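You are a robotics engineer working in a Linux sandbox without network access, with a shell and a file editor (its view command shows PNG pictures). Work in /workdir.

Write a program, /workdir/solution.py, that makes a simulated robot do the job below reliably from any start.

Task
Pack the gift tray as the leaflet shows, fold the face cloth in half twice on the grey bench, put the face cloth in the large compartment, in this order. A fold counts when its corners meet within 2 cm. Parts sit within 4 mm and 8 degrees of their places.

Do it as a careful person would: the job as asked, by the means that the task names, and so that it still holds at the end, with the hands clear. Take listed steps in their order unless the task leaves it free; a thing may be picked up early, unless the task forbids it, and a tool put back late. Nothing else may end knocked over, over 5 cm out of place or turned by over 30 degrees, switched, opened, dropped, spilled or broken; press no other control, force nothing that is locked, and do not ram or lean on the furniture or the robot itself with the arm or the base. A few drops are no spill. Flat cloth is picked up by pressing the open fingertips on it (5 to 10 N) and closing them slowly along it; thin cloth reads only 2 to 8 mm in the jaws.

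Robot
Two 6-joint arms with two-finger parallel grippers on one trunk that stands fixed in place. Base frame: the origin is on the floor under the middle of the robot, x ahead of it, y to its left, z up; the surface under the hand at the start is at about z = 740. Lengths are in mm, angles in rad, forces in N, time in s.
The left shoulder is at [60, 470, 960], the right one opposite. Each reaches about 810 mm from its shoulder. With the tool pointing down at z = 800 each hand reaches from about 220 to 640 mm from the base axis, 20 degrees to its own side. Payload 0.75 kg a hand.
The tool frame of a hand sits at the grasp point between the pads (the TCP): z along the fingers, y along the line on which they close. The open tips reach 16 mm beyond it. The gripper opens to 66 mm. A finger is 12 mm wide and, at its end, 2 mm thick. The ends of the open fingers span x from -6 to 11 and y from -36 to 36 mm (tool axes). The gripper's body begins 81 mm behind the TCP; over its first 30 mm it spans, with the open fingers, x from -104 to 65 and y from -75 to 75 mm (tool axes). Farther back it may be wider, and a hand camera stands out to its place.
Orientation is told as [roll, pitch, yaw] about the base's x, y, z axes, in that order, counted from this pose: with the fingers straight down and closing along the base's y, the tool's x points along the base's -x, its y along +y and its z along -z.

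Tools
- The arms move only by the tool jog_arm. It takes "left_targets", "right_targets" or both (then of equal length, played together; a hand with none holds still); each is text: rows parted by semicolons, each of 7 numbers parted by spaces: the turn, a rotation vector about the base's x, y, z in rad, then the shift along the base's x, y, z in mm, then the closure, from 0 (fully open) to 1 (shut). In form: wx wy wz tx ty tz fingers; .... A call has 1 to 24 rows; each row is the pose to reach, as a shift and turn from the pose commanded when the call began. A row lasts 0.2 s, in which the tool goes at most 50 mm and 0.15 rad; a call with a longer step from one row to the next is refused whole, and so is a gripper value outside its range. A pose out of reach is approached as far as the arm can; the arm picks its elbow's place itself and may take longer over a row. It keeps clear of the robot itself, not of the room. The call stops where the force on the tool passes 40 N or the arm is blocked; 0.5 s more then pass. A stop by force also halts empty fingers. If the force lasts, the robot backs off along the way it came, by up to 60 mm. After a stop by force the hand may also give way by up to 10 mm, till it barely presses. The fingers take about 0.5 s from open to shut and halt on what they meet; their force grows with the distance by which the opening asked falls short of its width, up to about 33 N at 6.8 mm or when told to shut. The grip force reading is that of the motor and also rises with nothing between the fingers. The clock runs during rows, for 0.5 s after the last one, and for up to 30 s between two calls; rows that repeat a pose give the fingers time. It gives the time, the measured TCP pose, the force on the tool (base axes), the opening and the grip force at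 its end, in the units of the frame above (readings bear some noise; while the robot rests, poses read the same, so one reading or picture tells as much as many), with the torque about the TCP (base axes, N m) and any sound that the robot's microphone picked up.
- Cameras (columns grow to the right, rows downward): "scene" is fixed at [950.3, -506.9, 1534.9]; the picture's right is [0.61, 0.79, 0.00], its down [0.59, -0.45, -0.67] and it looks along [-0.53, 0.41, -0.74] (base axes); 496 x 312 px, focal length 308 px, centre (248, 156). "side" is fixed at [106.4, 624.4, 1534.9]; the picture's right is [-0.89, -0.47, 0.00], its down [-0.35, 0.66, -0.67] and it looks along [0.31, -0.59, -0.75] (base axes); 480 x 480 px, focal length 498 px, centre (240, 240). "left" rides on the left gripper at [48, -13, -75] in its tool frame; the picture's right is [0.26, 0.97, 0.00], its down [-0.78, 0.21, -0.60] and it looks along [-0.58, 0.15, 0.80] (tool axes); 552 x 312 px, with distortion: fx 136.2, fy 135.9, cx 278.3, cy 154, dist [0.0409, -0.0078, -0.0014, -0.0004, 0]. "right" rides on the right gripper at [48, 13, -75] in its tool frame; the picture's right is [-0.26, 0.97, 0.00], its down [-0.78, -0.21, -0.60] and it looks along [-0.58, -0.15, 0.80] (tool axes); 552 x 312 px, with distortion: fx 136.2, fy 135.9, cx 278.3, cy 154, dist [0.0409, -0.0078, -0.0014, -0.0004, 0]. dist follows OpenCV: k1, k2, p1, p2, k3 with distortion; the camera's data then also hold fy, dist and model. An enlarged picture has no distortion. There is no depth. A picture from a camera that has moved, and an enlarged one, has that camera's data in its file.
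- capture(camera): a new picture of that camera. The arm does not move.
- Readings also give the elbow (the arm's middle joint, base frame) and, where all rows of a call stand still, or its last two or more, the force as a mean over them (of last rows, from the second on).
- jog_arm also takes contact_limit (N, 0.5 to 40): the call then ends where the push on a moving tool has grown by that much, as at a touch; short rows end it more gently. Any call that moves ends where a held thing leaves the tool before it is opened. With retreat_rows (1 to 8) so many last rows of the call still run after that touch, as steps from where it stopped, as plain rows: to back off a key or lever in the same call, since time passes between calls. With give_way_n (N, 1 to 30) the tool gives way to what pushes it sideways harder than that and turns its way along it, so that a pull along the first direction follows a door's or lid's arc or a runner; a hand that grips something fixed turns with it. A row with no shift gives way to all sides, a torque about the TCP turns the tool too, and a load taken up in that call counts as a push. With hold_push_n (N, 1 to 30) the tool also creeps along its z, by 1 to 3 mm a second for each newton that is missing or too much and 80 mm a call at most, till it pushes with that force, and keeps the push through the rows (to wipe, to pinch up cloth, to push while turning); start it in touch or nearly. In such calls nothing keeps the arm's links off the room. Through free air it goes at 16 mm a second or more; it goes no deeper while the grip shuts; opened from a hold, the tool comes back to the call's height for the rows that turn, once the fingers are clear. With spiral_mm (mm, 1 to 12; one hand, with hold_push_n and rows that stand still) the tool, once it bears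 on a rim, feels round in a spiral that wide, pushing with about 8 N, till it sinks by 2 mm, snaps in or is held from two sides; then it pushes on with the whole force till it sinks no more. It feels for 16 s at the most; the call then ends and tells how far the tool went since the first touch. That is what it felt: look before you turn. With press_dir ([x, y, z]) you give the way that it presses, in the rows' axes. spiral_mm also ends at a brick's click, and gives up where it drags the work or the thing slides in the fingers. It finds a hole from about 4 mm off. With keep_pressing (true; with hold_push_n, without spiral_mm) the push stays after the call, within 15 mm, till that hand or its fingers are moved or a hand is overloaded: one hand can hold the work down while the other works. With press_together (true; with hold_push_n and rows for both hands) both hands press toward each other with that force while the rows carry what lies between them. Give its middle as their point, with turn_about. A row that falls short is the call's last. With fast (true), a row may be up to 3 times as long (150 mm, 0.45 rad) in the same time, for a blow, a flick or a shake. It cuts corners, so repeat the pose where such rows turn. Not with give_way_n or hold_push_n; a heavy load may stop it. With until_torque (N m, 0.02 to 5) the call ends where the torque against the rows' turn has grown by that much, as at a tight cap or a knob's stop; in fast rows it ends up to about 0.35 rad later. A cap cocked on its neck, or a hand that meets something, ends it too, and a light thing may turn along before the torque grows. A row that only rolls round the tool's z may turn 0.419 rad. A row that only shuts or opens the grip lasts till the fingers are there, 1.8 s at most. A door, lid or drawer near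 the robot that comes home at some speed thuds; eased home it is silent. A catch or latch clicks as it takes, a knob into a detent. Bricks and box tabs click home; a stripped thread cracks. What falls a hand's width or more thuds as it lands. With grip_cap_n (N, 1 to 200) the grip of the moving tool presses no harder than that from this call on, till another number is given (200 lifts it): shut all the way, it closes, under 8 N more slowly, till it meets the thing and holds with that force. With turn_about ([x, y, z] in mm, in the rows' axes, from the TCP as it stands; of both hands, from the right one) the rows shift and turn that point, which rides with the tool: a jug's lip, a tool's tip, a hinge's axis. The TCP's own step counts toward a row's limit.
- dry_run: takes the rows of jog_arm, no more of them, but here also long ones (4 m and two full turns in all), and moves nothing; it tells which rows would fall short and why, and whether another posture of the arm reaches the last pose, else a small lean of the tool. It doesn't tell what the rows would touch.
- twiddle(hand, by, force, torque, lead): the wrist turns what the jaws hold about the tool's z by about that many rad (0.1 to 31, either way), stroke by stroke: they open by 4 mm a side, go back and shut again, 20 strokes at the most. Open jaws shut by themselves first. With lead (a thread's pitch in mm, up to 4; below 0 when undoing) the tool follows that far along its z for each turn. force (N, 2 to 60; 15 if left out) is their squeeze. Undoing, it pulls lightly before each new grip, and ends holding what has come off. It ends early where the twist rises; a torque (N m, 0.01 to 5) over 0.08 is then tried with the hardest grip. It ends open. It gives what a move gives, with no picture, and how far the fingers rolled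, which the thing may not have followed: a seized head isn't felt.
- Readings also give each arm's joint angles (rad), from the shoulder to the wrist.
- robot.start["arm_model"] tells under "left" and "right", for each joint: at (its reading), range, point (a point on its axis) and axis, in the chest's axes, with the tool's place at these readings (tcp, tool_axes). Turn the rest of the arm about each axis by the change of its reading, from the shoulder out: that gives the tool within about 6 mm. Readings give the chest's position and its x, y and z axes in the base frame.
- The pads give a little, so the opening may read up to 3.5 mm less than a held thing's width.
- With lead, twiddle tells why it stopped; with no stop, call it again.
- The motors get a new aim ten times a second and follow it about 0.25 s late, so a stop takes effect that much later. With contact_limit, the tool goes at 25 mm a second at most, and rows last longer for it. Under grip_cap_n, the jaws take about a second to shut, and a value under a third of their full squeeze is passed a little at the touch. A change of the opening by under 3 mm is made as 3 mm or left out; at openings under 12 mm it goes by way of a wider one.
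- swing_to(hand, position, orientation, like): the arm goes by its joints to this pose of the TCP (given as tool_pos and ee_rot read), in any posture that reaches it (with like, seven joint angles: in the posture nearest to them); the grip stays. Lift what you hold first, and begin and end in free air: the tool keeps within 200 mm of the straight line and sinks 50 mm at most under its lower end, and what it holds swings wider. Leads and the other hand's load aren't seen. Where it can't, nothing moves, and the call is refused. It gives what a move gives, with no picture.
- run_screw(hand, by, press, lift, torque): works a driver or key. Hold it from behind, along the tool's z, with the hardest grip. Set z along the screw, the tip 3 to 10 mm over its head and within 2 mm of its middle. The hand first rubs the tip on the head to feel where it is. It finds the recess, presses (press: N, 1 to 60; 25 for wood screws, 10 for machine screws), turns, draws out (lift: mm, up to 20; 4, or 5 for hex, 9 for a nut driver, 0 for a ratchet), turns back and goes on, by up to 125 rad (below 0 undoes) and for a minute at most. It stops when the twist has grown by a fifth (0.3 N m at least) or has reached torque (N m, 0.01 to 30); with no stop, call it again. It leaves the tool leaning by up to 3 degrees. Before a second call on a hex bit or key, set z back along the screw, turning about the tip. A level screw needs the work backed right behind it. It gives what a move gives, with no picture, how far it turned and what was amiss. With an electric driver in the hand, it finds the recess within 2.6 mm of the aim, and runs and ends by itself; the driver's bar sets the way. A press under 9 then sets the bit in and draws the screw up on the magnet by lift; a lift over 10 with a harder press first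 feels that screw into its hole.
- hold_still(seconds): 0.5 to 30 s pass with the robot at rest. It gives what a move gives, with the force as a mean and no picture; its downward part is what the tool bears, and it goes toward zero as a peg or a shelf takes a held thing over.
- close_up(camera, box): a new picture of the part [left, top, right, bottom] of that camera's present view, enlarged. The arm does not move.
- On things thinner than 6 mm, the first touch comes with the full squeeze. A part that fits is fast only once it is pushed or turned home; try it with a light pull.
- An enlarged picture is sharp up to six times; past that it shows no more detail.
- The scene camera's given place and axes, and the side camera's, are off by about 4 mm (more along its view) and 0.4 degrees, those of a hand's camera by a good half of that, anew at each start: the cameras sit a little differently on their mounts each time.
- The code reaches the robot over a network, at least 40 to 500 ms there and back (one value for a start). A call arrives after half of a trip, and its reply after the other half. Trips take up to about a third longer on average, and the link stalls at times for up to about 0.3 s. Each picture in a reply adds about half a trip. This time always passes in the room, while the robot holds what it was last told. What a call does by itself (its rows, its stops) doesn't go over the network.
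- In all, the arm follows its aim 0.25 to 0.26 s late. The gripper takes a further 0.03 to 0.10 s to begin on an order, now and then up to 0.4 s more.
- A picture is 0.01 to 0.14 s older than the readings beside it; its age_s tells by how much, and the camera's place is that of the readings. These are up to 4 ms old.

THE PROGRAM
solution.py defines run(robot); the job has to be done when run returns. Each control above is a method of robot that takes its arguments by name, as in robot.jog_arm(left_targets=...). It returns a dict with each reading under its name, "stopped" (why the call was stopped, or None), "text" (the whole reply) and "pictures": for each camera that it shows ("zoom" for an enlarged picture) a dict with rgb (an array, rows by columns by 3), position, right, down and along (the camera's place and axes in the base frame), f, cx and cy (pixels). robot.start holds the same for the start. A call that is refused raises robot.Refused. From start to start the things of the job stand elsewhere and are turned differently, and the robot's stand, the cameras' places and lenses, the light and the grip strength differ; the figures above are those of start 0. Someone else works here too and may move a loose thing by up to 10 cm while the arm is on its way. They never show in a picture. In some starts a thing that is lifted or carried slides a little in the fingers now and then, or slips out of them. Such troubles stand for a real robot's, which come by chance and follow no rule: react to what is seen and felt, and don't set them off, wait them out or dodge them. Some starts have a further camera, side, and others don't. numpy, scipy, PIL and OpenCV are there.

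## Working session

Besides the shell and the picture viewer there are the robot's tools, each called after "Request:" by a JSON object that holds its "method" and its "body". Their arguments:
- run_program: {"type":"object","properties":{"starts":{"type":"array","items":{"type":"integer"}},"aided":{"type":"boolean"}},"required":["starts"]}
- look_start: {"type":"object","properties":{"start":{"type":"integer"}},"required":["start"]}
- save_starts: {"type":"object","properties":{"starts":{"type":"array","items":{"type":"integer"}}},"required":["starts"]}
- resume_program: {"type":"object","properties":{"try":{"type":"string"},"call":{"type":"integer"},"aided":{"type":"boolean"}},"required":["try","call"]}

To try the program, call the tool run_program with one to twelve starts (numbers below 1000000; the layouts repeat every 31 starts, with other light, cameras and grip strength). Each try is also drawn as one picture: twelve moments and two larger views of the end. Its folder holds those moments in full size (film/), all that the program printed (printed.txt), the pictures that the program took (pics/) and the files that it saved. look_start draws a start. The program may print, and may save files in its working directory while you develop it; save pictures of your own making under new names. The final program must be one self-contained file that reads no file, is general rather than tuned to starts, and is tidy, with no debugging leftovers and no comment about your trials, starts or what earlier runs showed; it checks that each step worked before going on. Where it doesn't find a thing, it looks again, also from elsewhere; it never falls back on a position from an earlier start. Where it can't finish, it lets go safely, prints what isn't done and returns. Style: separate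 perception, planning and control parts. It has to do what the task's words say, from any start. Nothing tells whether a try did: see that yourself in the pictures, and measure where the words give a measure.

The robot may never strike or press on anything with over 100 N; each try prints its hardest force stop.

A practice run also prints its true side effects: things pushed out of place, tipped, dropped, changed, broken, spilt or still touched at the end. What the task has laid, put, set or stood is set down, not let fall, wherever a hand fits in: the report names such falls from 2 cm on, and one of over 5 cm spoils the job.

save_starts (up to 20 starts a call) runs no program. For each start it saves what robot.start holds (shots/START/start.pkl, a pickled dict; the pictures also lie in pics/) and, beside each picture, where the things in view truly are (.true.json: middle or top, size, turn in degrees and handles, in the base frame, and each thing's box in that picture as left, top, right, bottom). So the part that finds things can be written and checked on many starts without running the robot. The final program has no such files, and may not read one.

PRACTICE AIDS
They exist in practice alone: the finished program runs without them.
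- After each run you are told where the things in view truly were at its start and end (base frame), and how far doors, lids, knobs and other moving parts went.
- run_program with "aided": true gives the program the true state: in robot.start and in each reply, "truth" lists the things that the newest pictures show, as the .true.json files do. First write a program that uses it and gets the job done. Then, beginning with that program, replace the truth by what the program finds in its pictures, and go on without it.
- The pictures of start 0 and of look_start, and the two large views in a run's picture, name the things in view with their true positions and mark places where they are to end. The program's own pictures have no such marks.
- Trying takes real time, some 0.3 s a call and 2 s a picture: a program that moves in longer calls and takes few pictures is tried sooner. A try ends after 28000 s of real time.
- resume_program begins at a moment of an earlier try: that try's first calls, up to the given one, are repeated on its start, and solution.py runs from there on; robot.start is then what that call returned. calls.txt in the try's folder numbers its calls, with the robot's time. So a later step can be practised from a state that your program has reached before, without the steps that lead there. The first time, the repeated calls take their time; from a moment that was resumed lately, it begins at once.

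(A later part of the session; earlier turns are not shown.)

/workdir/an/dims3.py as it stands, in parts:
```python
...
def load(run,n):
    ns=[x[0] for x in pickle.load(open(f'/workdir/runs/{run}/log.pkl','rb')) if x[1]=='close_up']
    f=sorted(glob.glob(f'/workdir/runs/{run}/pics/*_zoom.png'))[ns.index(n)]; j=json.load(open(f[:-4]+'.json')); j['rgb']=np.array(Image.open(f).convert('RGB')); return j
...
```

```bash
cd /workdir && cat src/f_packing.py; cat exp/p1.py; cat tools/mk.sh tools/mkx.sh; cat exp/dbg.py exp/spy2.py 2>/dev/null; cat exp/res.py
```

```text
# ========================================================================= the job

class Cell:
    """The robot with its picture of the world, and the skills that both parts of the job use."""

    def __init__(self, robot):
        self.world = World(robot.start)
        self.eyes = Eyes(robot, self.world)
        self.motion = Motion(robot, self.world)
        self.left, self.right = (self.motion.hands[name] for name in HANDS)
        self.tray = Thing(TRAY)

    @property
    def front(self):
        """The least x at which the bench is known to bear."""
        return self.world.outline_points(self.tray)[:, 0].min() - 10

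    @property
    def far(self):
        return self.world.outline_points(self.tray)[:, 0].max()

    def go(self, hand, path, **options):
        stopped = self.motion.follow({hand: path}, **options)
        if stopped and "left the tool" not in stopped:
            self.motion.follow({hand: [raised(hand.pose, 40)]})
        return not stopped

    def travel(self, hand, pose, gap=None):
        """Takes an empty hand to a pose, high enough to pass over everything."""
        here = hand.pose
        path = [pose]
        if norm(pose[:2] - here[:2]) > 60 or abs(pose[3] - here[3]) > 0.5:
            path = [raised(end, max(0.0, TRAVEL_Z - end[2])) for end in (here, pose)] + path
        return self.go(hand, path, gaps={hand: hand.gap if gap is None else gap})

    def rest(self, *hands):
        for hand in hands:
            if norm(hand.pose[:3] - RESTING[hand.name][:3]) > 30 or norm(hand.pose[3:] - RESTING[hand.name][3:]) > 0.15:
                self.travel(hand, RESTING[hand.name])

    def calibrate_cameras(self):
        """Finds how each hand's camera sits on its mount from where the fingertips show."""
        for hand in (self.left, self.right):
            tips = apply(hand.tool, np.vstack(finger_pieces(hand.opening)))
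            self.world.update(self.eyes.look(hand.name, tips), [Thing(FINGERS)], 18)

    def search(self, things, others=()):
        """Finds the things on the bench, looking from more places until all are clearly seen."""
        found = {thing.shape: [] for thing in things}
        taken = [self.world.place_of(other)[:2, 3] for other in others if other.base is not None]
        hands = (self.right, self.left) if TRAY in found else (self.left, self.right)
        stations = [(hand, lookouts(hand.name)[k]) for ks in ((0, 1), (2, 3)) for hand in hands for k in ks]
        for number, (hand, pose) in enumerate([*stations[:4], (None, None), *stations[4:]]):
            if hand:
                self.rest(self.left if hand is self.right else self.right)
                self.travel(hand, pose, Hand.WIDEST)
            view = self.eyes.look(hand.name if hand else "scene")
            for shape, best in found.items():
                for sighting in sightings(view, self.world.camera(view), shape, *WORK_AREA):
                    if shape is TRAY or not (self.in_tray(sighting[1]) or any(norm(sighting[1] - p) < 40 for p in taken)):
                        best.append(sighting)
            chosen = choose_sightings(things, found)
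            if number % 2 and all(thing in chosen and chosen[thing][0] > CLEAR_SCORE[thing.shape] for thing in things):
                break
        for thing, (_, place, yaw) in chosen.items():
            self.world.lay(thing, place, yaw, 30)
        missing = [thing.shape.name for thing in things if thing not in chosen]
        if missing:
            raise Trouble("not found: " + ", ".join(missing))

    def in_tray(self, place):
        local = apply(inverse(self.world.place_of(self.tray)), np.array([*place, BENCH]))
        return bool((abs(local[:2]) < TRAY.size[:2] / 2 + 10).all())

    def resight(self, hand, thing, radius, others=()):
        """Finds a thing anew near where it was, from where the hand is."""
        place = self.world.place_of(thing)[:3, 3]
        view = self.eyes.look(hand.name, place + ring(radius + thing.shape.size[0] / 2, 0))
        rivals = [self.world.place_of(other)[:2, 3] for other in others if other.shape.colour == thing.shape.colour]
        found = sightings(view, self.world.camera(view), thing.shape, place[:2] - radius, place[:2] + radius)
        for score, spot, yaw in sorted(found, key=lambda s: norm(s[1] - place[:2]) / 400 - s[0]):
            if thing.shape is TRAY or not (self.in_tray(spot) or any(norm(spot - rival) < 30 for rival in rivals)):
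                if self.world.update_at(view, thing, spot, yaw):
                    return True
        return False

    def survey_tray(self):
        """Finds the tray, and learns the right arm's errors from two views of it."""
        for _ in range(3):
            self.search([self.tray])
            seen = 0
            for x, z, yaw in ((-40, 210, 0.0), (-60, 130, np.pi / 2)):
                tray = self.world.place_of(self.tray)
                place = apply(tray, np.array([x, 0, 0]))
                self.travel(self.right, turned_near(make_pose(place, BENCH + z, yaw_of(tray) + yaw), self.right.arm))
                seen += self.resight(self.right, self.tray, 70)
            if seen == 2:
                return
        raise Trouble("the tray was not found")


CLEAR_SCORE = {TRAY: 0.6, DISH: 0.6, RACK: 0.8, SOAP: 0.72, LIGHT: 0.86}


def choose_sightings(things, found):
    """Gives each thing its best sighting, no two at one place."""
    chosen = {}
    ranked = sorted(((shape, sighting) for shape, group in found.items() for sighting in group),
                    key=lambda entry: CLEAR_SCORE[entry[0]] - entry[1][0])
    for shape, sighting in ranked:
        waiting = [thing for thing in things if thing.shape is shape and thing not in chosen]
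        if waiting and all(norm(sighting[1] - other[1]) > 45 for other in chosen.values()):
            chosen[waiting[0]] = sighting
    return chosen


class Packer:
    """Puts the five parts in the tray."""

    def __init__(self, cell):
        self.cell, self.world, self.eyes, self.motion = cell, cell.world, cell.eyes, cell.motion
        self.parts = [Thing(shape) for shape in (DISH, RACK, SOAP, LIGHT, LIGHT)]
        self.packed = []
        self.clutter = self.tall = np.zeros((0, 3))

    def goal(self, part):
        """Where the leaflet has the part."""
        tray = self.world.place_of(self.cell.tray)
        index = self.parts.index(part)
        y, z = ((0, TRAY_FLOOR), (0, 7.0), (0, 30.0), (-WELLS_Y, TRAY_FLOOR), (WELLS_Y, TRAY_FLOOR))[index]
        return tray @ level_frame(WELLS_X, y, z, np.pi / 2)

    def others(self, part):
        return [other for other in self.parts if other is not part and other not in self.packed]

    def run(self):
        self.cell.search(self.parts)
        for part in self.parts:
            for _ in range(6):
                if self.pack(part):
                    self.packed.append(part)
                    break
            else:
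                raise Trouble("the %s is not in its place" % part.shape.name)

    def pack(self, part):
        """One attempt to bring the part from where it is to its place."""
        cell = self.cell
        if not cell.in_tray(self.world.place_of(part)[:2, 3]):
            self.map_bench(part)
        costs = {hand: grasp_pose(hand.arm, part.shape, self.world.place_of(part), cell.far)[1]
                 for hand in (cell.left, cell.right)}
        if costs[cell.right] > max(0.45, costs[cell.left]):
            cell.rest(cell.right)
            if not (self.take(cell.left, part) and self.relay(part)):
                return self.lost(part)
        cell.rest(cell.left)
        if not (self.take(cell.right, part) and self.insert(part)):
            return self.lost(part)
        return self.seated(part)

    def lost(self, part):
        """Looks for a part that is not where it was thought to be."""
        print("LOST", part.shape.name)
        part.holder = None
        self.cell.search([part], self.others(part))
        return False

    def map_bench(self, part):
        """Notes what lies between the arms, and what is too tall to carry things over."""
        self.cell.rest(self.cell.left, self.cell.right)
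        views = [self.eyes.look(name) for name in HANDS]
        plan = Plan((WORK_AREA[0][0], -330), (640, 330), 6.0)
        cloth = plan.places[covered_bench(self.world, views, plan, ["purple"])]
        clutter = plan.places[covered_bench(self.world, views, plan, ["purple", "pink", "teal", "brown"])]
        own = self.world.place_of(part)[:2, 3]
        clutter = np.vstack([clutter[norm(clutter - own) > norm(part.shape.size[:2]) / 2 + 8], cloth])
        self.clutter = np.c_[clutter, np.full(len(clutter), BENCH)]
        self.tall = np.c_[cloth, np.full(len(cloth), BENCH + 58)][::3]

    def take(self, hand, part):
        """Grips the part, having looked at it from high and from close above."""
        shape, world = part.shape, self.world
        gap = min(shape.size[1] + 18, Hand.WIDEST)

        def grasp():
            pose, cost = grasp_pose(hand.arm, shape, world.place_of(part), self.cell.far)
            if np.isinf(cost):
                raise Trouble("the %s is out of reach" % shape.name)
            return pose

        self.cell.travel(hand, drawn_back(grasp(), 115), Hand.WIDEST)
        if not self.cell.resight(hand, part, 110, self.others(part)):
            return False
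        for attempt in range(5):
            pose = grasp()
            hover = raised(pose, shape.size[2] - GRIP_HEIGHT[shape] + 14)
            if attempt and norm((hover - hand.pose)[:2]) < 2.0 and norm((hover - hand.pose)[3:]) < 0.04:
                break
            if norm((hover - hand.pose)[:2]) > 40:
                self.cell.travel(hand, raised(hover, 45))
            self.cell.go(hand, [hover])
            self.motion.settle({hand: hover}, 2.5, 2)
            view = self.eyes.look(hand.name, world.outline_points(part))
            if not (world.update(view, [part], 12) or self.cell.resight(hand, part, 60, self.others(part))):
                return False
        print("take", hand.name, shape.name, attempt, hover - hand.pose)
        if not self.cell.go(hand, [pose], step=12, gaps={hand: gap}):
            return False
        print("  down", pose - hand.pose)
        self.motion.settle({hand: pose}, 2.0, 1)
        self.motion.set_jaws({hand: 0.0})
        print("  shut", pose - hand.pose, hand.opening)
        if abs(hand.opening - shape.size[1] + 1.5) > 4.5:
            self.let_go(hand, part)
            return False
        self.note_held(hand, part)
        return True

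    def note_held(self, hand, part):
        """Counts the part's place from the tool, whose jaws have centred it."""
        held = inverse(hand.tool) @ self.world.place_of(part)
        across = np.array([0.0, 1.0, 0.0])
        upright = unit(held[:3, 2] * [1, 0, 1])
        held = frame(held[:3, 3] * [1, 0, 1], np.array([np.cross(across, upright), across, upright]).T)
        self.world.put(part, held, [3.0, 0.8, 3.0, 0.02, 0.06, 0.015], hand.name)

    def let_go(self, hand, part):
        place = self.world.place_of(part)
        self.motion.set_jaws({hand: min(part.shape.size[1] + 14, Hand.WIDEST)}, rows=3)
        self.world.lay(part, place[:2, 3], yaw_of(place), 2.5, place[2, 3])
        self.cell.go(hand, [raised(hand.pose, 30), drawn_back(raised(hand.pose, 30), 40)], step=20)

    def held(self, hand, part):
        return inverse(hand.tool) @ self.world.place_of(part)

    def check_hold(self, hand, part, around=()):
        """Measures how the part sits in the fingers, and where the hand is over the things around it."""
        if abs(hand.opening - part.shape.size[1] + 1.5) > 6:
            return False
        points = self.world.outline_points(part)
        if around:
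            points = np.vstack([points, points.mean(axis=0) + ring(75, -10)])
        view = self.eyes.look(hand.name, points)
        for doubt in (1.0, 6.0, 14.0):
            self.world.put(part, self.held(hand, part) if doubt < 0 else part.base @ nudge(self.world.part(part)),
                           [1.5 * doubt, 0.6, 1.2 * doubt, 0.015, 0.025 * doubt, 0.012], hand.name)
            if self.world.update(view, [part], 5 + 2 * doubt):
                break
        else:
            print("  hold not seen")
        if around and not self.world.update(view, [part, *around], 8, least=0.35):
            print("  around not seen")
        return True

    def carry(self, hand, part, end):
        """Lifts the part and carries it low to above the end pose."""
        start = hand.pose
        lift = start[2] - self.world.place_of(part)[2, 3]
        stack = [self.world.outline_points(other) for other in self.packed if other.shape is SOAP]
        path = carry_path(start, end, lift, np.vstack([self.tall, *stack]), part.shape.size[0] / 2 + 12, self.cell.front)
        return self.cell.go(hand, path, step=30)

    def relay(self, part):
        """Sets the part that the left hand holds down where the right hand can take it."""
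        cell, hand = self.cell, self.cell.left
        if not (cell.go(hand, [raised(hand.pose, 20)], step=10) and self.check_hold(hand, part)):
            return False
        goal = relay_goal(hand.arm, cell.right.arm, part.shape, self.held(hand, part), self.clutter, cell.front)
        if not (self.carry(hand, part, placing_pose(hand.arm, self.held(hand, part), goal, (0, np.pi)))
                and self.check_hold(hand, part)):
            return False
        pose = placing_pose(hand.arm, self.held(hand, part), goal, (0, np.pi))
        if not cell.go(hand, [raised(pose, 12), raised(pose, -3)], step=10):
            return False
        self.motion.settle({hand: raised(pose, -3)}, 3.0, 1)
        print("relay", goal[:3, 3], pose - hand.pose)
        self.let_go(hand, part)
        self.world.lay(part, self.world.place_of(part)[:2, 3], yaw_of(self.world.place_of(part)), 3)
        return cell.resight(hand, part, 40, self.others(part))

    def insert(self, part):
        """Lowers the part that the right hand holds into its place."""
        cell, hand, world = self.cell, self.cell.right, self.world
        depth = {DISH: 8.0, RACK: 15.0, SOAP: 0.0, LIGHT: 8.0}[part.shape]

        def target():
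            return placing_pose(hand.arm, self.held(hand, part), self.goal(part), (0, np.pi))

        if not (cell.go(hand, [raised(hand.pose, 20)], step=10) and self.check_hold(hand, part)
                and self.carry(hand, part, target()) and self.check_hold(hand, part, [cell.tray])):
            return False
        for attempt in range(6):
            hover = raised(target(), depth + 6)
            miss = hover - hand.pose
            print("  hover", miss)
            if attempt and norm(miss[:2]) < 0.9 and abs(miss[3]) < 0.01 and norm(miss[4:]) < 0.03:
                break
            if not cell.go(hand, [hover], step=12):
                return False
            self.motion.settle({hand: hover}, 0.8, 2)
            if not self.check_hold(hand, part, [cell.tray]):
                return False
        pose = target()
        if not cell.go(hand, [raised(pose, -3)], step=5):
            return False
        print("  in", pose - hand.pose)
        if hand.pose[2] - pose[2] > max(3.5, depth / 2):
            self.motion.set_jaws({hand: 0.0}, rows=4, hold_push_n=8, spiral_mm=5)
            print("  spiral", pose - hand.pose)
            hand.lead = np.zeros(6)
        self.let_go(hand, part)
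        return True

    def seated(self, part):
        """Whether the part is seen to sit in its place."""
        goal = self.goal(part)
        self.world.put(part, goal, [3, 3, 4, 0.05, 0.05, 0.05])
        view = self.eyes.look("right", np.vstack([self.world.outline_points(part), goal[:3, 3] + ring(80, 0)]))
        seen = self.world.update(view, [part, self.cell.tray], 10, least=0.35)
        off = inverse(self.goal(part)) @ self.world.place_of(part)
        print("seated", seen, off[:3, 3], np.degrees(turn_vector(off[:3, :3])))
        return True
def run(robot):
    sys.stdout=open('out.txt','w')
    b=Spy(robot); pickle.dump(robot.start,open('start.pkl','wb'))
    try:
        cell=Cell(b); cell.calibrate_cameras(); cell.survey_tray()
        Packer(cell).run(); cell.rest(cell.left,cell.right)
        for h in HANDS: print(h,np.degrees(cell.world.part((h,'joints'))),cell.world.part((h,'mount'))[:3])
    except Exception:
        import traceback; traceback.print_exc(file=sys.stdout)
    pickle.dump(FITS,open('fits.pkl','wb')); b.done()
#!/bin/sh
cd /workdir; cat src/*.py exp/dbg.py exp/spy2.py "$@" > solution.py; python3 -m py_compile solution.py
#!/bin/sh
cd /workdir; cat src/*.py exp/dbg.py exp/spy2.py exp/_state.py exp/res.py "$@" > solution.py; python3 -m py_compile solution.py


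# ---- experiment helpers
import sys, time, pickle
from PIL import Image
np.set_printoptions(precision=2, suppress=True, linewidth=200)
D = np.radians
class Spy:
    """wraps robot: logs calls, keeps truth"""
    def __init__(s, robot):
        s.r = robot; s.start = robot.start; s.Refused = robot.Refused; s.n = 0; s.truth = robot.start.get('truth'); s.log = []; s.t = robot.start.get('t', 0); s.t0 = time.time(); s.last = robot.start
    def __getattr__(s, name):
        def f(**k):
            r = getattr(s.r, name)(**k); s.n += 1
            if r.get('truth'): s.truth = r['truth']
            if 't' in r: s.t = r['t']
            if 'left_tool_pos' in r: s.last = r
            s.log.append((s.n, name, k, {a: b for a, b in r.items() if a != 'pictures'}))
            if r.get('stopped'): print('STOP', s.n, r['stopped'])
            for l in r.get('text','').split('\n'):
                if 'out of reach' in l or 'short' in l or 'sound' in l: print('NOTE', s.n, l[:200])
            return r
        return f
    def thing(s, name, k=0): return [x for x in s.truth if x['name'] == name][k]
    def zoom(s, cam, P, radius, name):
        c = s.start['pictures'][cam]
        d = np.array(P) - c['position']; z = d @ c['along']
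        u = c['cx'] + c['f'] * (d @ c['right']) / z; v = c['cy'] + c['f'] * (d @ c['down']) / z; r = c['f'] * radius / z
        H, W = c['rgb'].shape[:2]
        p = s.close_up(camera=cam, box=[float(x) for x in (max(0, u - r), max(0, v - r), min(W, u + r), min(H, v + r))])['pictures']['zoom']
        Image.fromarray(p['rgb']).save('z%03d_%s.png' % (s.n, name))
    def done(s):
        pickle.dump(s.log, open('log.pkl', 'wb')); print('real %.0f sim %.0f' % (time.time() - s.t0, s.t)); sys.stdout.flush()
class FakeWorld:
    def __init__(s, start, model):
        s.arms = {h: Arm(model[h], np.array([0, 0, 960.])) for h in HANDS}; s.joints = {}; s.openings = {}
    def joint_offsets(s, h): return np.zeros(6)
    def tool(s, h): return s.arms[h].tool_at(s.joints[h])
_look=Eyes.look
def _spy_look(self,camera,points=None,margin=12):
    v=_look(self,camera,points,margin); v.n=self.robot.n; v.truth=self.robot.truth; return v
Eyes.look=_spy_look
def _draw(w,view,ths,mean,k=2):
    im=cv2.resize((255*(view.rgb/255).clip(0,1)**.7).astype(np.uint8),None,fx=k,fy=k,interpolation=cv2.INTER_CUBIC)
    for P,u,n,o,_ in w.edges(view,ths,mean,2.5):
        for a,b in zip(u,o): cv2.circle(im,(int((a[0]*k+k/2-.5)*8),int((a[1]*k+k/2-.5)*8)),9,(0,255,0) if abs(b)<1 else (255,255,0) if abs(b)<1.5 else (255,0,0),-1,cv2.LINE_AA,3)
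    return im
_fit=World.fit; _cnt=[0]; FITS=[]
def _spy_fit(self,view,things,reaches,guess=None):
    m,S,q=_fit(self,view,things,reaches,guess); c=m-self.belief.mean; _cnt[0]+=1
    txt=''
    for t in things:
        if t.shape is FINGERS or not view.truth: continue
        own=t.base@nudge(self.part(t,m)); P=self.arms[t.holder].tool_at(self.joints[t.holder]+self.joint_offsets(t.holder,m))@own if t.holder else own
        cen=apply(P,np.array([0,0,t.shape.size[2]/2])); tr=[np.array(x['centre']) for x in view.truth if x['name']==t.shape.name]
        if tr: txt+=' err %s'%(cen-min(tr,key=lambda x:norm(x-cen))).round(1)
    print('   fit n%d %s %s q=%s surprise %.0f%s'%(view.n,view.camera,[t.shape.name[-5:] for t in things],np.round(q,2),c@np.linalg.solve(self.belief.spread,c),txt)); sys.stdout.flush()
    Image.fromarray(_draw(self,view,things,m)).save('f%03d_%03d.jpg'%(view.n,_cnt[0]),quality=88)
    FITS.append((view.n,view.camera,view.focal,view.centre,[(t.shape.name,T,t.holder) for t,T in zip(things,self.to_camera(view,things,m))],self.edges(view,things,m,3),q))
    return m,S,q
World.fit=_spy_fit
def resumed(robot,name):
    sys.stdout=open('out.txt','w')
    b=Spy(robot); now=robot.start; s,off=STATES[name]
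    for p in s['pictures'].values(): p['rgb']=np.zeros(p['rgb'],np.uint8); 
    for p in s['pictures'].values():
        for k in('position','right','down','along'): p[k]=np.array(p[k])
    b.start=s; cell=Cell(b); w=cell.world
    for h in HANDS:
        w.belief.mean[w.belief.blocks[h,'joints']]=np.radians(off[h][0]); w.belief.mean[w.belief.blocks[h,'mount'][:3]]=off[h][1]
    r=b.hold_still(seconds=0.5)
    for h in cell.motion.hands.values(): h.read(r); h.gap=66. if h.opening>64 else 0. if h.opening<15 else h.opening
    return b,cell
class X:
    def __init__(s,robot,name):
        s.b,s.cell=resumed(robot,name); s.m=s.cell.motion; s.L,s.R=s.cell.left,s.cell.right; s.w=s.cell.world
    def cor(s,tag=''):
        c=s.b.thing('face cloth'); C=np.array(c['own_corners']); l=s.b.last
        print('%-9s n%d t%.0f'%(tag,s.b.n,s.b.t),C.astype(int).tolist(),c['lies_open'],c['top_z'],*[ '| %s %s o%.1f Fz%.0f'%(h.name[0],h.pose.round(1)[:3],h.opening,l[h.name+'_wrist_force'][2]) for h in (s.L,s.R) if h.pose[2]<1000 or h.opening<30]); sys.stdout.flush(); return C
    def shot(s,name,P=(420,0,780),r=230,cams=('scene','side')):
        for c in cams:
            if c in s.b.start['pictures']: s.b.zoom(c,P,r,name+'_'+c[:2])
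    def eye(s,h,name):
        v=s.cell.eyes.look(h.name); Image.fromarray(v.rgb.clip(0,255).astype(np.uint8)).save('z%03d_%s.png'%(s.b.n,name))
        pickle.dump((v.rgb.astype(np.uint8),s.w.camera(v),v.focal,v.centre,v.truth),open('v%03d_%s.pkl'%(s.b.n,name),'wb')); return v
    def pinch(s,h,p,gap=44,depth=6,rows=8,tag='pinch',hover=25):
        m=s.m; p=p.copy(); p[2]=BENCH+hover
        s.cell.travel(h,raised(p,40),gap); m.follow({h:[p]},step=20); m.settle({h:p},2,2)
        q=p.copy(); q[2]=BENCH-depth
        m.follow({h:[q]},step=8,press=True); s.cor(tag+' dn'); print('   lateral',(h.pose-q))
        m.set_jaws({h:0},rows=rows); m.set_jaws({h:0}); return s.cor(tag)
def guarded(f):
    def run(robot):
        x=X(robot,STATE)
        try: f(x,x.m,x.L,x.R,x.cell)
        except Exception:
            import traceback; traceback.print_exc(file=sys.stdout)
        x.b.done()
    return run
STATE='010_start15'
def reachable(h,p,d=None):
    p=p.copy(); d=heading(h.arm.bearing(p)) if d is None else d
    while h.arm.stretch(p)>REACH and norm(p[4:])<1: p[4:]+=0.02*d
    return p
```

View /workdir/start0/pics/000_side.png

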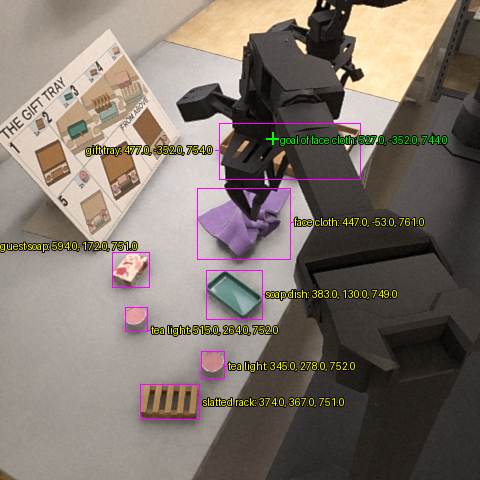

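```bash
cd /workdir && cat an/dims3.py; cat an/lib.py; cat tools/state.py; cat tools/mont.py; cat runs/010_start15/out.txt | head -150; ls runs/010_start15 | head -30
```

```text
from lib import *
from PIL import Image
def load(run,n):
    ns=[x[0] for x in pickle.load(open(f'/workdir/runs/{run}/log.pkl','rb')) if x[1]=='close_up']
    f=sorted(glob.glob(f'/workdir/runs/{run}/pics/*_zoom.png'))[ns.index(n)]; j=json.load(open(f[:-4]+'.json')); j['rgb']=np.array(Image.open(f).convert('RGB')); return j
def setdims(d):
    wx,cx,cy,wy,r,zi,zt,x0,x1,y1,ox,oy,ox2=d
    TRAY.hollows=[block((wx-cx,wx+cx),(-cy,cy),[zi]),ring(r,zi,(wx,wy),64),ring(r,zi,(wx,-wy),64)]
    TRAY.pieces=[block((-ox,ox2),(-oy,oy),(0,zt))]
    INSERT_WINDOW[:]=[block((x0,x1),(-y1,y1),[z]) for z in(zi,zt)]
d0=np.array([-93.5,30.5,52.2,79.7,20,14,28,-142,-45,107.,145,110,145])
data=[]
for run in('010_start15','010_start4'):
    F=pickle.load(open(f'/workdir/runs/{run}/fits.pkl','rb')); seen=set()
    for n,cam,f,c,ths,edges,q in F[::-1]:
        names=[t[0] for t in ths]
        if 'gift tray' in names and n not in seen and (len(names)==1 or names[0]=='soap dish'):
            seen.add(n); v=View(cam,load(run,n)); T=ths[-1][1]
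            scr=[flat_outline(np.vstack(DISH.pieces),ths[0][1])[1]] if len(names)>1 else []
            data.append([v,T,scr,run,n])
d=d0.copy()
def classify(P,d):
    wx,cx,cy,wy,r,zi,zt,x0,x1,y1,ox,oy,ox2=d
    J=np.zeros((len(P),3,len(d)))
    for i,(x,y,z) in enumerate(P):
        if abs(x+ox)<.01 or abs(x-ox2)<.01 or abs(abs(y)-oy)<.01:
            J[i,0,10]=-(abs(x+ox)<.01).astype(float); J[i,0,12]=abs(x-ox2)<.01; J[i,1,11]=np.sign(y)*(abs(abs(y)-oy)<.01); J[i,2,6]=z/zt; continue
        J[i,2,5 if abs(z-zi)<.01 else 6]=1
        if abs(x-x0)<.01: J[i,0,7]=1
        elif abs(x-x1)<.01: J[i,0,8]=1
        elif abs(abs(y)-y1)<.01: J[i,1,9]=np.sign(y)
        elif abs(y)>cy+.1: J[i,0,0]=1; J[i,1,3]=np.sign(y); J[i,:2,4]=unit(np.array([x-wx,y-np.sign(y)*wy]))
        elif abs(abs(y)-cy)<.01: J[i,1,2]=np.sign(y)
        else: J[i,0,0]=1; J[i,0,1]=np.sign(x-wx)
    return J
for reach in(8,6,4,3,3):
    setdims(d); E=[]
    for v,T,scr,*_ in data:
        P,u,nn=visible_rims(v,TRAY,T,scr); o=find_edges(v,TRAY,u,nn,reach); k=~np.isnan(o); E.append((P[k],u[k],nn[k],o[k],classify(P[k],d),k.mean()))
    def res(x):
        return np.concatenate([((v.pixels(apply(T@nudge(x[13+6*i:19+6*i]*[1,1,1,.01,.01,.01]),P+J@x[:13]))-u)*nn).sum(1)-o for i,((v,T,*_),(P,u,nn,o,J,_)) in enumerate(zip(data,E))]+[x[:13]*[.1,.1,.1,.1,.1,.1,50,.1,.1,.1,50,50,50]])
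    r=least_squares(res,np.zeros(13+6*len(data)),loss='cauchy',f_scale=max(.6,reach/5))
    d=d+r.x[:13]
    for i,x in enumerate(data): x[1]=x[1]@nudge(r.x[13+6*i:19+6*i]*[1,1,1,.01,.01,.01])
    print(d,np.median(abs(r.fun)),(abs(r.fun)<1).mean())
ims=[]; setdims(d)
for v,T,scr,*_ in data[:1]+data[3:6]:
    im=v.rgb.astype(np.uint8).copy(); P,u,nn=visible_rims(v,TRAY,T,scr); o=find_edges(v,TRAY,u,nn,2.5)
    for a,b in zip(u,o): cv2.circle(im,(int(a[0]*8),int(a[1]*8)),9,(0,255,0) if abs(b)<1 else (255,255,0) if abs(b)<1.5 else (255,0,0),-1,cv2.LINE_AA,3)
    ims.append(im)
save(ims,2)
import glob,pickle,sys,json
exec(''.join(open('/workdir/src/'+f).read() for f in('a_geometry.py','b_models.py','c_perception.py')))
sys.path.insert(0,'/workdir/an')
from truth import things as truth_of
from scipy.optimize import least_squares
np.set_printoptions(precision=2,suppress=True,linewidth=200)
def undist(p,k=1.0):
    if p.get('dist') is None: return p
    K=np.array([[p['f'],0,p['cx']-.5],[0,p['fy'],p['cy']-.5],[0,0,1]]); K2=K.copy(); K2[1,1]=K2[0,0]; K2[:2]*=k
    m=cv2.initUndistortRectifyMap(K,np.array(p['dist']),None,K2,(int(552*k),int(312*k)),cv2.CV_32FC1)
    return {**p,'rgb':cv2.remap(p['rgb'],*m,cv2.INTER_CUBIC),'f':K2[0,0],'cx':K2[0,2]+.5,'cy':K2[1,2]+.5,'dist':None}
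def draw(w,view,ths,mean=None,k=2,reach=2.5):
    im=cv2.resize((255*(view.rgb/255).clip(0,1)**.7).astype(np.uint8),None,fx=k,fy=k,interpolation=cv2.INTER_CUBIC)
    for P,u,n,o,_ in w.edges(view,ths,w.belief.mean if mean is None else mean,reach):
        for a,b in zip(u,o): cv2.circle(im,(int((a[0]*k+k/2-.5)*8),int((a[1]*k+k/2-.5)*8)),9,(0,255,0) if abs(b)<1 else (255,255,0) if abs(b)<1.5 else (255,0,0),-1,cv2.LINE_AA,3)
    return im
def save(ims,cols,f='/workdir/tmp/m.png'):
    h=max(i.shape[0] for i in ims); w=max(i.shape[1] for i in ims); ims=[np.pad(i,((0,h-i.shape[0]),(0,w-i.shape[1]),(0,0))) for i in ims]; ims+=[ims[0]*0]*(-len(ims)%cols)
    cv2.imwrite(f,np.vstack([np.hstack(ims[i:i+cols]) for i in range(0,len(ims),cols)])[...,::-1])
#!/usr/bin/env python3
"""state.py run...: embeds the start data and arm corrections of runs"""
import sys,pickle,re,numpy as np,os
def plain(v):
    if isinstance(v,dict): return {k:plain(x) for k,x in v.items()}
    if isinstance(v,(np.ndarray,list,tuple)): return [plain(x) for x in v]
    return v.item() if isinstance(v,np.generic) else v
out={}
for r in sys.argv[1:]:
    s=pickle.load(open(f'/workdir/runs/{r}/start.pkl','rb'))
    for p in s['pictures'].values(): p['rgb']=p['rgb'].shape
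    s={k:v for k,v in s.items() if k not in('text','truth')}
    off={}
    for l in open(f'/workdir/runs/{r}/out.txt'):
        m=re.match(r'(left|right) \[(.*?)\] \[(.*?)\]',l)
        if m: off[m[1]]=([float(x) for x in m[2].split()],[float(x) for x in m[3].split()])
    out[r]=(plain(s),off)
open('/workdir/exp/_state.py','w').write('\nSTATES=%r\n'%out)
#!/usr/bin/env python3
"""mont.py cols height files... -> tmp/m.png"""
import sys, os
from PIL import Image, ImageDraw
cols, h = int(sys.argv[1]), int(sys.argv[2]); fs=sys.argv[3:]
ims=[]
for f in fs:
    i=Image.open(f).convert('RGB'); i=i.resize((int(i.width*h/i.height),h),Image.LANCZOS)
    d=ImageDraw.Draw(i); n=os.path.basename(f)[:-4]; d.rectangle([0,0,6*len(n)+4,11],fill=(0,0,0)); d.text((2,0),n,fill=(255,255,0)); ims.append(i)
rows=[ims[k:k+cols] for k in range(0,len(ims),cols)]
W=Image.new('RGB',(max(sum(i.width for i in r) for r in rows),h*len(rows)))
for k,r in enumerate(rows):
    x=0
    for i in r: W.paste(i,(x,k*h)); x+=i.width
W.save('/workdir/tmp/m.png')
   fit n1 left ['ngers'] q=[1.] surprise 1
   fit n2 right ['ngers'] q=[0.77] surprise 2
   fit n9 right [' tray'] q=[0.87] surprise 1 err [-4.1 -0.4 -0. ]
   fit n11 right [' tray'] q=[0.95] surprise 1 err [-4.7  0.1 -0. ]
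   fit n21 left [' dish'] q=[0.95] surprise 1 err [ 8.4 -2.  -0. ]
   fit n25 left [' dish'] q=[0.73] surprise 14 err [-5.9  1.4  0. ]
   fit n27 left [' dish'] q=[0.93] surprise 2 err [-6.6  0.2  0. ]
take left soap dish 2 [-0.08  1.05  2.72  0.01  0.    0.01]
  down [-0.7   1.45 -7.99 -0.   -0.    0.  ]
  shut [ 0.91 -2.16  3.16  0.    0.   -0.01] 58.4
   fit n32 left [' dish'] q=[0.83] surprise 1 err [-5.4  2.  -0. ]
   fit n35 left [' dish'] q=[0.8] surprise 0 err [-5.   0.4 -0.7]
relay [290.67 -84.   740.  ] [-1.23  0.48  1.47  0.   -0.    0.  ]
   fit n39 left [' dish'] q=[0.84] surprise 1 err [-5.4  0.6 -0. ]
   fit n42 right [' dish'] q=[0.86] surprise 2 err [-5.5  0.2 -0. ]
   fit n45 right [' dish'] q=[0.64] surprise 6 err [-4.8  0.8 -0. ]
take right soap dish 1 [ 1.37 -0.12  3.61  0.   -0.    0.01]
  down [ 0.74 -0.31  0.4   0.    0.    0.  ]
  shut [0.94 0.53 0.84 0.   0.   0.  ] 57.3
   fit n49 right [' dish'] q=[0.91] surprise 1 err [-5.7  0.8  2.4]
   fit n51 right [' dish'] q=[0.93] surprise 1 err [-5.6  0.7  2.3]
   fit n51 right [' dish', ' tray'] q=[0.93 0.95] surprise 2 err [-6.3  0.4  1.6] err [-5.3 -2.5  0.1]
  hover [ -2.03  -4.8  -31.47  -0.01  -0.    -0.04]
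   fit n54 right [' dish'] q=[0.87] surprise 0 err [-6.2 -0.7  1.3]
   fit n54 right [' dish', ' tray'] q=[0.88 0.88] surprise 2 err [-6.6 -0.9  1.8] err [-6.1 -2.5  0. ]
  hover [-0.46  0.6   0.32  0.01  0.01  0.01]
   fit n57 right [' dish'] q=[0.9] surprise 0 err [-6.6  0.   2.5]
   fit n57 right [' dish', ' tray'] q=[0.89 0.8 ] surprise 0 err [-6.6 -0.   2.7] err [-6.2 -2.5  0. ]
  hover [-0.66 -0.3  -0.56 -0.   -0.   -0.  ]
  in [-2.88  0.16 -5.25  0.   -0.02 -0.01]
STOP 59 stopped in row 4 (right hand): it sank and bears again, or is held from two sides; the commanded pose is now the measured one
  spiral [ 3.78 -3.12 -0.27  0.03 -0.01 -0.01]
   fit n62 right [' dish', ' tray'] q=[0.92 0.86] surprise 27 err [-0.1 -2.4  2.7] err [-0.2 -2.6  0. ]
seated True [ 0.55 -0.43  2.65] [-1.7   3.17 -0.91]
   fit n67 left [' rack'] q=[0.98] surprise 1 err [-6.6  0.1  0.5]
   fit n69 left [' rack'] q=[0.98] surprise 0 err [-7.  -0.8  0.5]
   fit n71 left [' rack'] q=[0.94] surprise 1 err [-7.4 -0.8  0.5]
take left slatted rack 2 [ 1.15  0.46  2.2  -0.    0.01 -0.  ]
  down [-0.66  0.56 -0.85  0.01 -0.01  0.  ]
  shut [-0.47  0.78  0.35  0.   -0.01 -0.  ] 47.2
   fit n75 left [' rack'] q=[0.95] surprise 0 err [-6.   0.5  0.3]
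   fit n77 left [' rack'] q=[0.95] surprise 0 err [-5.3  1.2  0.4]
relay [287.57 -56.   740.  ] [-3.81  0.24  0.25 -0.01 -0.01  0.  ]
   fit n82 left [' rack'] q=[0.99] surprise 0 err [-5.6 -0.   0.5]
   fit n85 right [' rack'] q=[0.95] surprise 3 err [-5.5 -0.1  0.5]
   fit n87 right [' rack'] q=[0.92] surprise 1 err [-5.9 -0.3  0.5]
take right slatted rack 1 [-1.39  0.14 -0.01  0.   -0.    0.  ]
  down [ 0.61  0.18 -0.49  0.   -0.   -0.  ]
  shut [ 1.41  0.38  0.92 -0.   -0.   -0.  ] 47.2
   fit n91 right [' rack'] q=[0.95] surprise 0 err [-6.5  1.   1.1]
   fit n93 right [' rack'] q=[0.73] surprise 2 err [-4.6 -0.1  1.2]
   fit n93 right [' rack', ' tray'] q=[0.73 0.61] surprise 4 err [-1.7  0.   1.8] err [ 0.1 -1.5 -0. ]
  hover [-10.22  -1.89 -22.3   -0.01  -0.02  -0.01]
   fit n97 right [' rack'] q=[0.94] surprise 0 err [-3.6  0.4  1.1]
   fit n97 right [' rack', ' tray'] q=[0.95 0.59] surprise 0 err [-4.   0.1  1. ] err [ 0.  -1.6 -0. ]
  hover [ 0.95  1.05  1.52 -0.    0.01  0.01]
   fit n99 right [' rack'] q=[0.95] surprise 0 err [-3.5 -0.   1. ]
   fit n99 right [' rack', ' tray'] q=[0.94 0.58] surprise 3 err [-3.4 -0.3  0.9] err [ 0.  -1.3 -0. ]
  hover [-0.57  0.56  0.64  0.    0.   -0.01]
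  in [-2.25 -1.9  -3.03  0.   -0.02 -0.01]
   fit n103 right [' rack', ' tray'] q=[0.68 0.58] surprise 6 err [-4.6 -1.4 -0.3] err [-0.3 -1.4 -0. ]
seated True [ 0.23 -1.29  8.21] [-2.61  1.37 -0.24]
   fit n108 left [' soap'] q=[0.96] surprise 0 err [-4.8  0.4 -0. ]
   fit n111 left [' soap'] q=[0.8] surprise 1 err [-5.2  0.3  0. ]
take left guest soap 1 [ 1.27 -0.06  1.69  0.    0.   -0.  ]
  down [-0.16  0.08  0.17 -0.    0.    0.  ]
  shut [-0.01 -0.08  0.92 -0.    0.    0.  ] 43.0
   fit n115 left [' soap'] q=[0.61] surprise 0 err [-5.2  0.7 -0.1]
   fit n117 left [' soap'] q=[0.3] surprise 0 err [-4.2  0.8 -0.7]
   fit n117 left [' soap'] q=[0.31] surprise 0 err [-4.1  0.7 -0.8]
   fit n117 left [' soap'] q=[0.31] surprise 3 err [-3.8  2.8 14.1]
  hold not seen
relay [288.12 -56.   740.  ] [ 0.01  0.58  0.5   0.   -0.01  0.01]
   fit n121 left [' soap'] q=[0.91] surprise 1 err [-4.2 -0.1 -0. ]
   fit n124 right [' soap'] q=[0.94] surprise 0 err [-3.7  0.3 -0. ]
   fit n127 right [' soap'] q=[0.95] surprise 2 err [-4.2 -0.  -0. ]
   fit n130 right [' soap'] q=[0.92] surprise 1 err [-4.2 -0.  -0. ]
take right guest soap 2 [-0.47 -1.62  2.2   0.01 -0.   -0.01]
  down [-2.48 -0.25 -3.92 -0.   -0.01 -0.01]
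  shut [3.39 0.35 3.12 0.   0.01 0.  ] 43.0
   fit n135 right [' soap'] q=[0.8] surprise 0 err [-6.1 -0.7 -0.2]
   fit n137 right [' soap'] q=[0.89] surprise 0 err [-5.  -0.2  0.3]
   fit n137 right [' soap', ' tray'] q=[0.88 0.81] surprise 1 err [-3.7  0.1  1.1] err [-0.1 -1.2 -0.1]
  hover [ -6.41  -4.07 -15.12  -0.02  -0.01  -0.02]
   fit n141 right [' soap'] q=[0.58] surprise 13 err [-3.1  0.4 -1.6]
   fit n141 right [' soap', ' tray'] q=[0.64 0.74] surprise 14 err [-0.6  0.3 -0.6] err [-0.3 -1.9 -0.1]
  hover [ 4.66  5.52  2.5  -0.01  0.03  0.01]
   fit n144 right [' soap'] q=[0.77] surprise 2 err [-1.  -0.1  1.6]
   fit n144 right [' soap', ' tray'] q=[0.77 0.76] surprise 2 err [-0.4 -0.4  1.8] err [-0.3 -1.6 -0.1]
  hover [ 0.04 -0.11 -0.81 -0.01 -0.01 -0.  ]
  in [-2.83 -0.02 -2.84  0.01 -0.01 -0.  ]
   fit n148 right [' soap', ' tray'] q=[0.97 0.62] surprise 2 err [-2.4 -0.6  1.6] err [-1.3 -1.5 -0.1]
seated True [-0.23 -0.62  2.63] [ 1.36  0.21 -0.47]
   fit n153 left ['light'] q=[0.96] surprise 0 err [-6.5  1.4 -0. ]
   fit n155 left ['light'] q=[0.96] surprise 1 err [-7.1  1.8  0. ]
   fit n158 left ['light'] q=[0.9] surprise 1 err [-7.3  1.8  0. ]
take left tea light 2 [ 1.07 -1.18  3.8  -0.    0.01 -0.  ]
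  down [-1.79 -0.07 -5.9   0.   -0.01  0.01]
  shut [-0.87  1.28 -0.74 -0.   -0.   -0.01] 36.5
   fit n163 left ['light'] q=[0.96] surprise 0 err [-6.9  2.8  1.5]
   fit n165 left ['light'] q=[0.95] surprise 0 err [-3.8  3.7 -0.8]
relay [287.39 -56.   740.  ] [-1.95  0.21  0.18  0.   -0.01  0.  ]
   fit n169 left ['light'] q=[0.97] surprise 1 err [-4.7  2.9  0. ]
   fit n172 right ['light'] q=[0.88] surprise 2 err [-4.5  1.9  0. ]
   fit n174 right ['light'] q=[0.96] surprise 2 err [-5.1  1.2  0.1]
   fit n176 right ['light'] q=[0.95] surprise 1 err [-5.2  1.1  0.1]
take right tea light 2 [ 0.56 -0.48  3.5   0.01 -0.    0.01]
  down [-0.44  2.4  -1.81 -0.    0.01 -0.  ]
  shut [-0.39 -2.97 -0.63 -0.01 -0.01 -0.01] 36.3
   fit n181 right ['light'] q=[0.89] surprise 1 err [-5.3  1.   0.3]
   fit n183 right ['light'] q=[0.88] surprise 1 err [-3.4 -1.6  2.9]
   fit n183 right ['light', ' tray'] q=[0.88 0.44] surprise 1 err [-2.3 -1.2  3.3] err [-1.  -1.6 -0.1]
  hover [ -4.93  -3.01 -36.46   0.     0.    -0.03]
   fit n185 right ['light'] q=[0.98] surprise 0 err [-2.3 -0.4  2.8]
   fit n185 right ['light', ' tray'] q=[0.98 0.8 ] surprise 2 err [-1.2 -0.8  3.5] err [-0.9 -1.6 -0.1]
  hover [-1.09  0.85  0.32 -0.   -0.01 -0.  ]
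   fit n188 right ['light'] q=[0.99] surprise 0 err [-1.4 -0.6  2.7]
   fit n188 right ['light', ' tray'] q=[0.99 0.77] surprise 0 err [-1.4 -0.6  2.7] err [-0.9 -1.6 -0.1]
  hover [ 0.22  0.62  0.11  0.    0.   -0.01]
  in [-0.65  0.44 -0.59 -0.   -0.01  0.  ]
   fit n192 right ['light', ' tray'] q=[0.99 0.78] surprise 2 err [-1.9 -0.9  2.8] err [-0.8 -1.4 -0.1]
seated True [-0.72  0.02  2.97] [ 0.61 -1.26 -0.09]
   fit n197 left ['light'] q=[1.] surprise 1 err [-6.   1.5 -0. ]
   fit n199 left ['light'] q=[0.97] surprise 2 err [-7.2  1.4  0. ]
take left tea light 1 [-0.15 -1.7   2.1   0.01  0.   -0.01]
  down [ 1.21 -0.01  2.17 -0.    0.01  0.  ]
  shut [ 1.42  0.24  2.61 -0.01  0.01  0.01] 36.5
   fit n203 left ['light'] q=[0.99] surprise 0 err [-7.2  2.1  0.2]
   fit n205 left ['light'] q=[0.96] surprise 1 err [-4.1  3.2 -1.3]
relay [287.47 -56.   740.  ] [ 0.14  0.79  0.95  0.   -0.    0.01]
   fit n209 left ['light'] q=[0.98] surprise 0 err [-4.3  2.7 -0. ]
   fit n212 right ['light'] q=[0.99] surprise 1 err [-4.4  2.4  0. ]
   fit n214 right ['light'] q=[0.97] surprise 1 err [-4.7  2.1  0. ]
   fit n216 right ['light'] q=[0.97] surprise 0 err [-4.8  2.   0. ]
take right tea light 2 [ 1.63 -1.05  0.17 -0.   -0.    0.  ]
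  down [-1.22 -0.04  0.53  0.    0.   -0.01]
  shut [-1.23  0.87  1.93  0.    0.   -0.01] 36.5
   fit n220 right ['light'] q=[0.86] surprise 0 err [-4.7  1.8  0.4]
   fit n222 right ['light'] q=[1.] surprise 0 err [-3.8  1.4  0.9]
   fit n222 right ['light', ' tray'] q=[0.99 0.59] surprise 2 err [-2.1  1.1  1.4] err [-0.9 -0.8 -0.2]
  hover [ -5.06  -3.21 -29.48  -0.01  -0.01  -0.03]
   fit n226 right ['light'] q=[0.94] surprise 0 err [-2.4  0.4  1.6]
   fit n226 right ['light', ' tray'] q=[0.94 0.55] surprise 3 err [-1.7 -0.1  2.4] err [-1.1 -0.8 -0.2]
  hover [-3.7   0.04 -2.57  0.   -0.01 -0.01]
   fit n230 right ['light'] q=[0.99] surprise 0 err [-2.2  0.7  2.6]
   fit n230 right ['light', ' tray'] q=[0.99 0.66] surprise 0 err [-2.1  0.5  2.7] err [-1.1 -0.8 -0.2]
  hover [-2.34 -1.56 -0.88 -0.   -0.01  0.  ]
   fit n232 right ['light'] q=[0.97] surprise 0 err [-2.2  0.6  2.8]
   fit n232 right ['light', ' tray'] q=[0.97 0.72] surprise 0 err [-2.1  0.5  2.9] err [-1.1 -0.8 -0.2]
  hover [ 0.68  0.45  0.99 -0.    0.   -0.01]
calls.txt
f001_001.jpg
f002_002.jpg
f009_003.jpg
f011_004.jpg
f021_005.jpg
f025_006.jpg
f027_007.jpg
f032_008.jpg
f035_009.jpg
f039_010.jpg
f042_011.jpg
f045_012.jpg
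f049_013.jpg
f051_014.jpg
f051_015.jpg
f054_016.jpg
f054_017.jpg
f057_018.jpg
f057_019.jpg
f062_020.jpg
f067_021.jpg
f069_022.jpg
f071_023.jpg
f075_024.jpg
f077_025.jpg
f082_026.jpg
f085_027.jpg
f087_028.jpg
f091_029.jpg
```

```bash
cd /workdir && cat an/truth.py; python3 - <<'E'
import json,glob
j=json.load(open(glob.glob('/workdir/shots/3/pics/*scene.true.json')[0]))
print(json.dumps(j)[:3500])
E
tail -30 runs/010_start15/printed.txt; tail -5 runs/010_start15/out.txt; ls runs/010_start15/film
```

```text
import json,numpy as np
def things(s):
    th={}
    for c in('scene','side','left','right'):
        for x in json.load(open(f'/workdir/shots/{s}/pics/000_{c}.true.json'))['things']: th[(x['name'],tuple(x.get('centre',x.get('top'))))]=x
    out={}
    for (n,_),x in th.items(): out.setdefault(n,[]).append(x)
    return out
if __name__=='__main__':
  for s in range(31):
    th=things(s)
    cl=th['face cloth'][0]; tr=np.array(th['large compartment'][0]['top'])-[50,0,0] if 'large compartment' in th else np.array(th['gift tray'][0]['centre'])
    parts=sum([th.get(n,[]) for n in('soap dish','slatted rack','guest soap','tea light')],[])
    C=np.array(cl['own_corners']).astype(int)
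    print(s,'tray',tr[:2].astype(int),'c2',C[2],'c3',C[3],'dR(c2) %d dL(c3) %d dR(c3) %d'%(np.hypot(C[2][0]-60,C[2][1]+470),np.hypot(C[3][0]-60,C[3][1]-470),np.hypot(C[3][0]-60,C[3][1]+470)),'dir23 %d'%np.degrees(np.arctan2(*(C[3]-C[2])[1::-1])),len(parts),[tuple(int(v) for v in p['centre'][:2]) for p in parts if p['centre'][1]<140])
{"time_s": 0.0, "things": [{"name": "soap dish", "centre": [610.0, 412.0, 749.0], "size": [102.0, 58.0, 18.0], "yaw": 108.0, "tilt": 0, "foot_top_z": [740.0, 758.0], "box": [206, 95, 239, 118]}, {"name": "slatted rack", "centre": [307.0, 568.0, 751.0], "size": [88.0, 48.0, 23.0], "yaw": 120.0, "tilt": 0, "foot_top_z": [740.0, 763.0], "box": [105, 116, 138, 137]}, {"name": "guest soap", "centre": [357.0, 379.0, 751.0], "size": [66.0, 44.0, 22.0], "yaw": 60.0, "tilt": 0, "foot_top_z": [740.0, 762.0], "box": [159, 140, 176, 162]}, {"name": "tea light", "centre": [526.0, 274.0, 752.0], "size": [38.0, 38.0, 24.0], "yaw": 15.0, "tilt": 0, "foot_top_z": [740.0, 764.0], "box": [225, 134, 237, 148]}, {"name": "tea light", "centre": [358.0, 228.0, 752.0], "size": [38.0, 38.0, 24.0], "yaw": -143.0, "tilt": 0, "foot_top_z": [740.0, 764.0], "box": [192, 172, 205, 187]}, {"name": "face cloth", "centre": [471.0, 20.0, 760.0], "corners": [[442.0, -121.0, 743.0], [527.0, -89.0, 761.0], [564.0, 77.0, 745.0], [431.0, 117.0, 755.0]], "top_z": 797.0, "own_corners": [[496.0, 93.0, 747.0], [416.0, 32.0, 743.0], [442.0, -121.0, 743.0], [564.0, 77.0, 745.0]], "lies_open": 0.34, "box": [242, 184, 320, 228]}, {"name": "grey bench", "top": [632.0, 48.0, 740.0], "size": [1240.0, 790.0], "yaw": -90.0}, {"name": "large compartment", "top": [477.0, -252.0, 744.0], "size": [212.0, 182.0], "yaw": -90.0}, {"name": "gift tray", "centre": [427.0, -252.0, 754.0], "size": [220.0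, 290.0, 28.0], "yaw": -90.0, "tilt": 0, "foot_top_z": [740.0, 768.0], "box": [270, 214, 419, 312]}]}
   fit n236 right ['light', ' tray'] q=[0.93 0.5 ] surprise 3 err [-1.7  0.7  4.3] err [-1.   0.1 -0.2]
seated True [ 2.02 -0.31  4.49] [ 1.27 -0.99  0.31]
left [-0.05  0.32 -0.36 -0.62  1.99  2.23] [0.55 0.43 1.23]
right [-0.18  0.51 -0.88 -0.12  1.95  0.17] [-0.27  2.05  2.97]
real 343 sim 291
00_0s.png
01_22s.png
02_43s.png
03_61s.png
04_82s.png
05_103s.png
06_124s.png
07_153s.png
08_180s.png
09_214s.png
10_255s.png
11_291s.png
```

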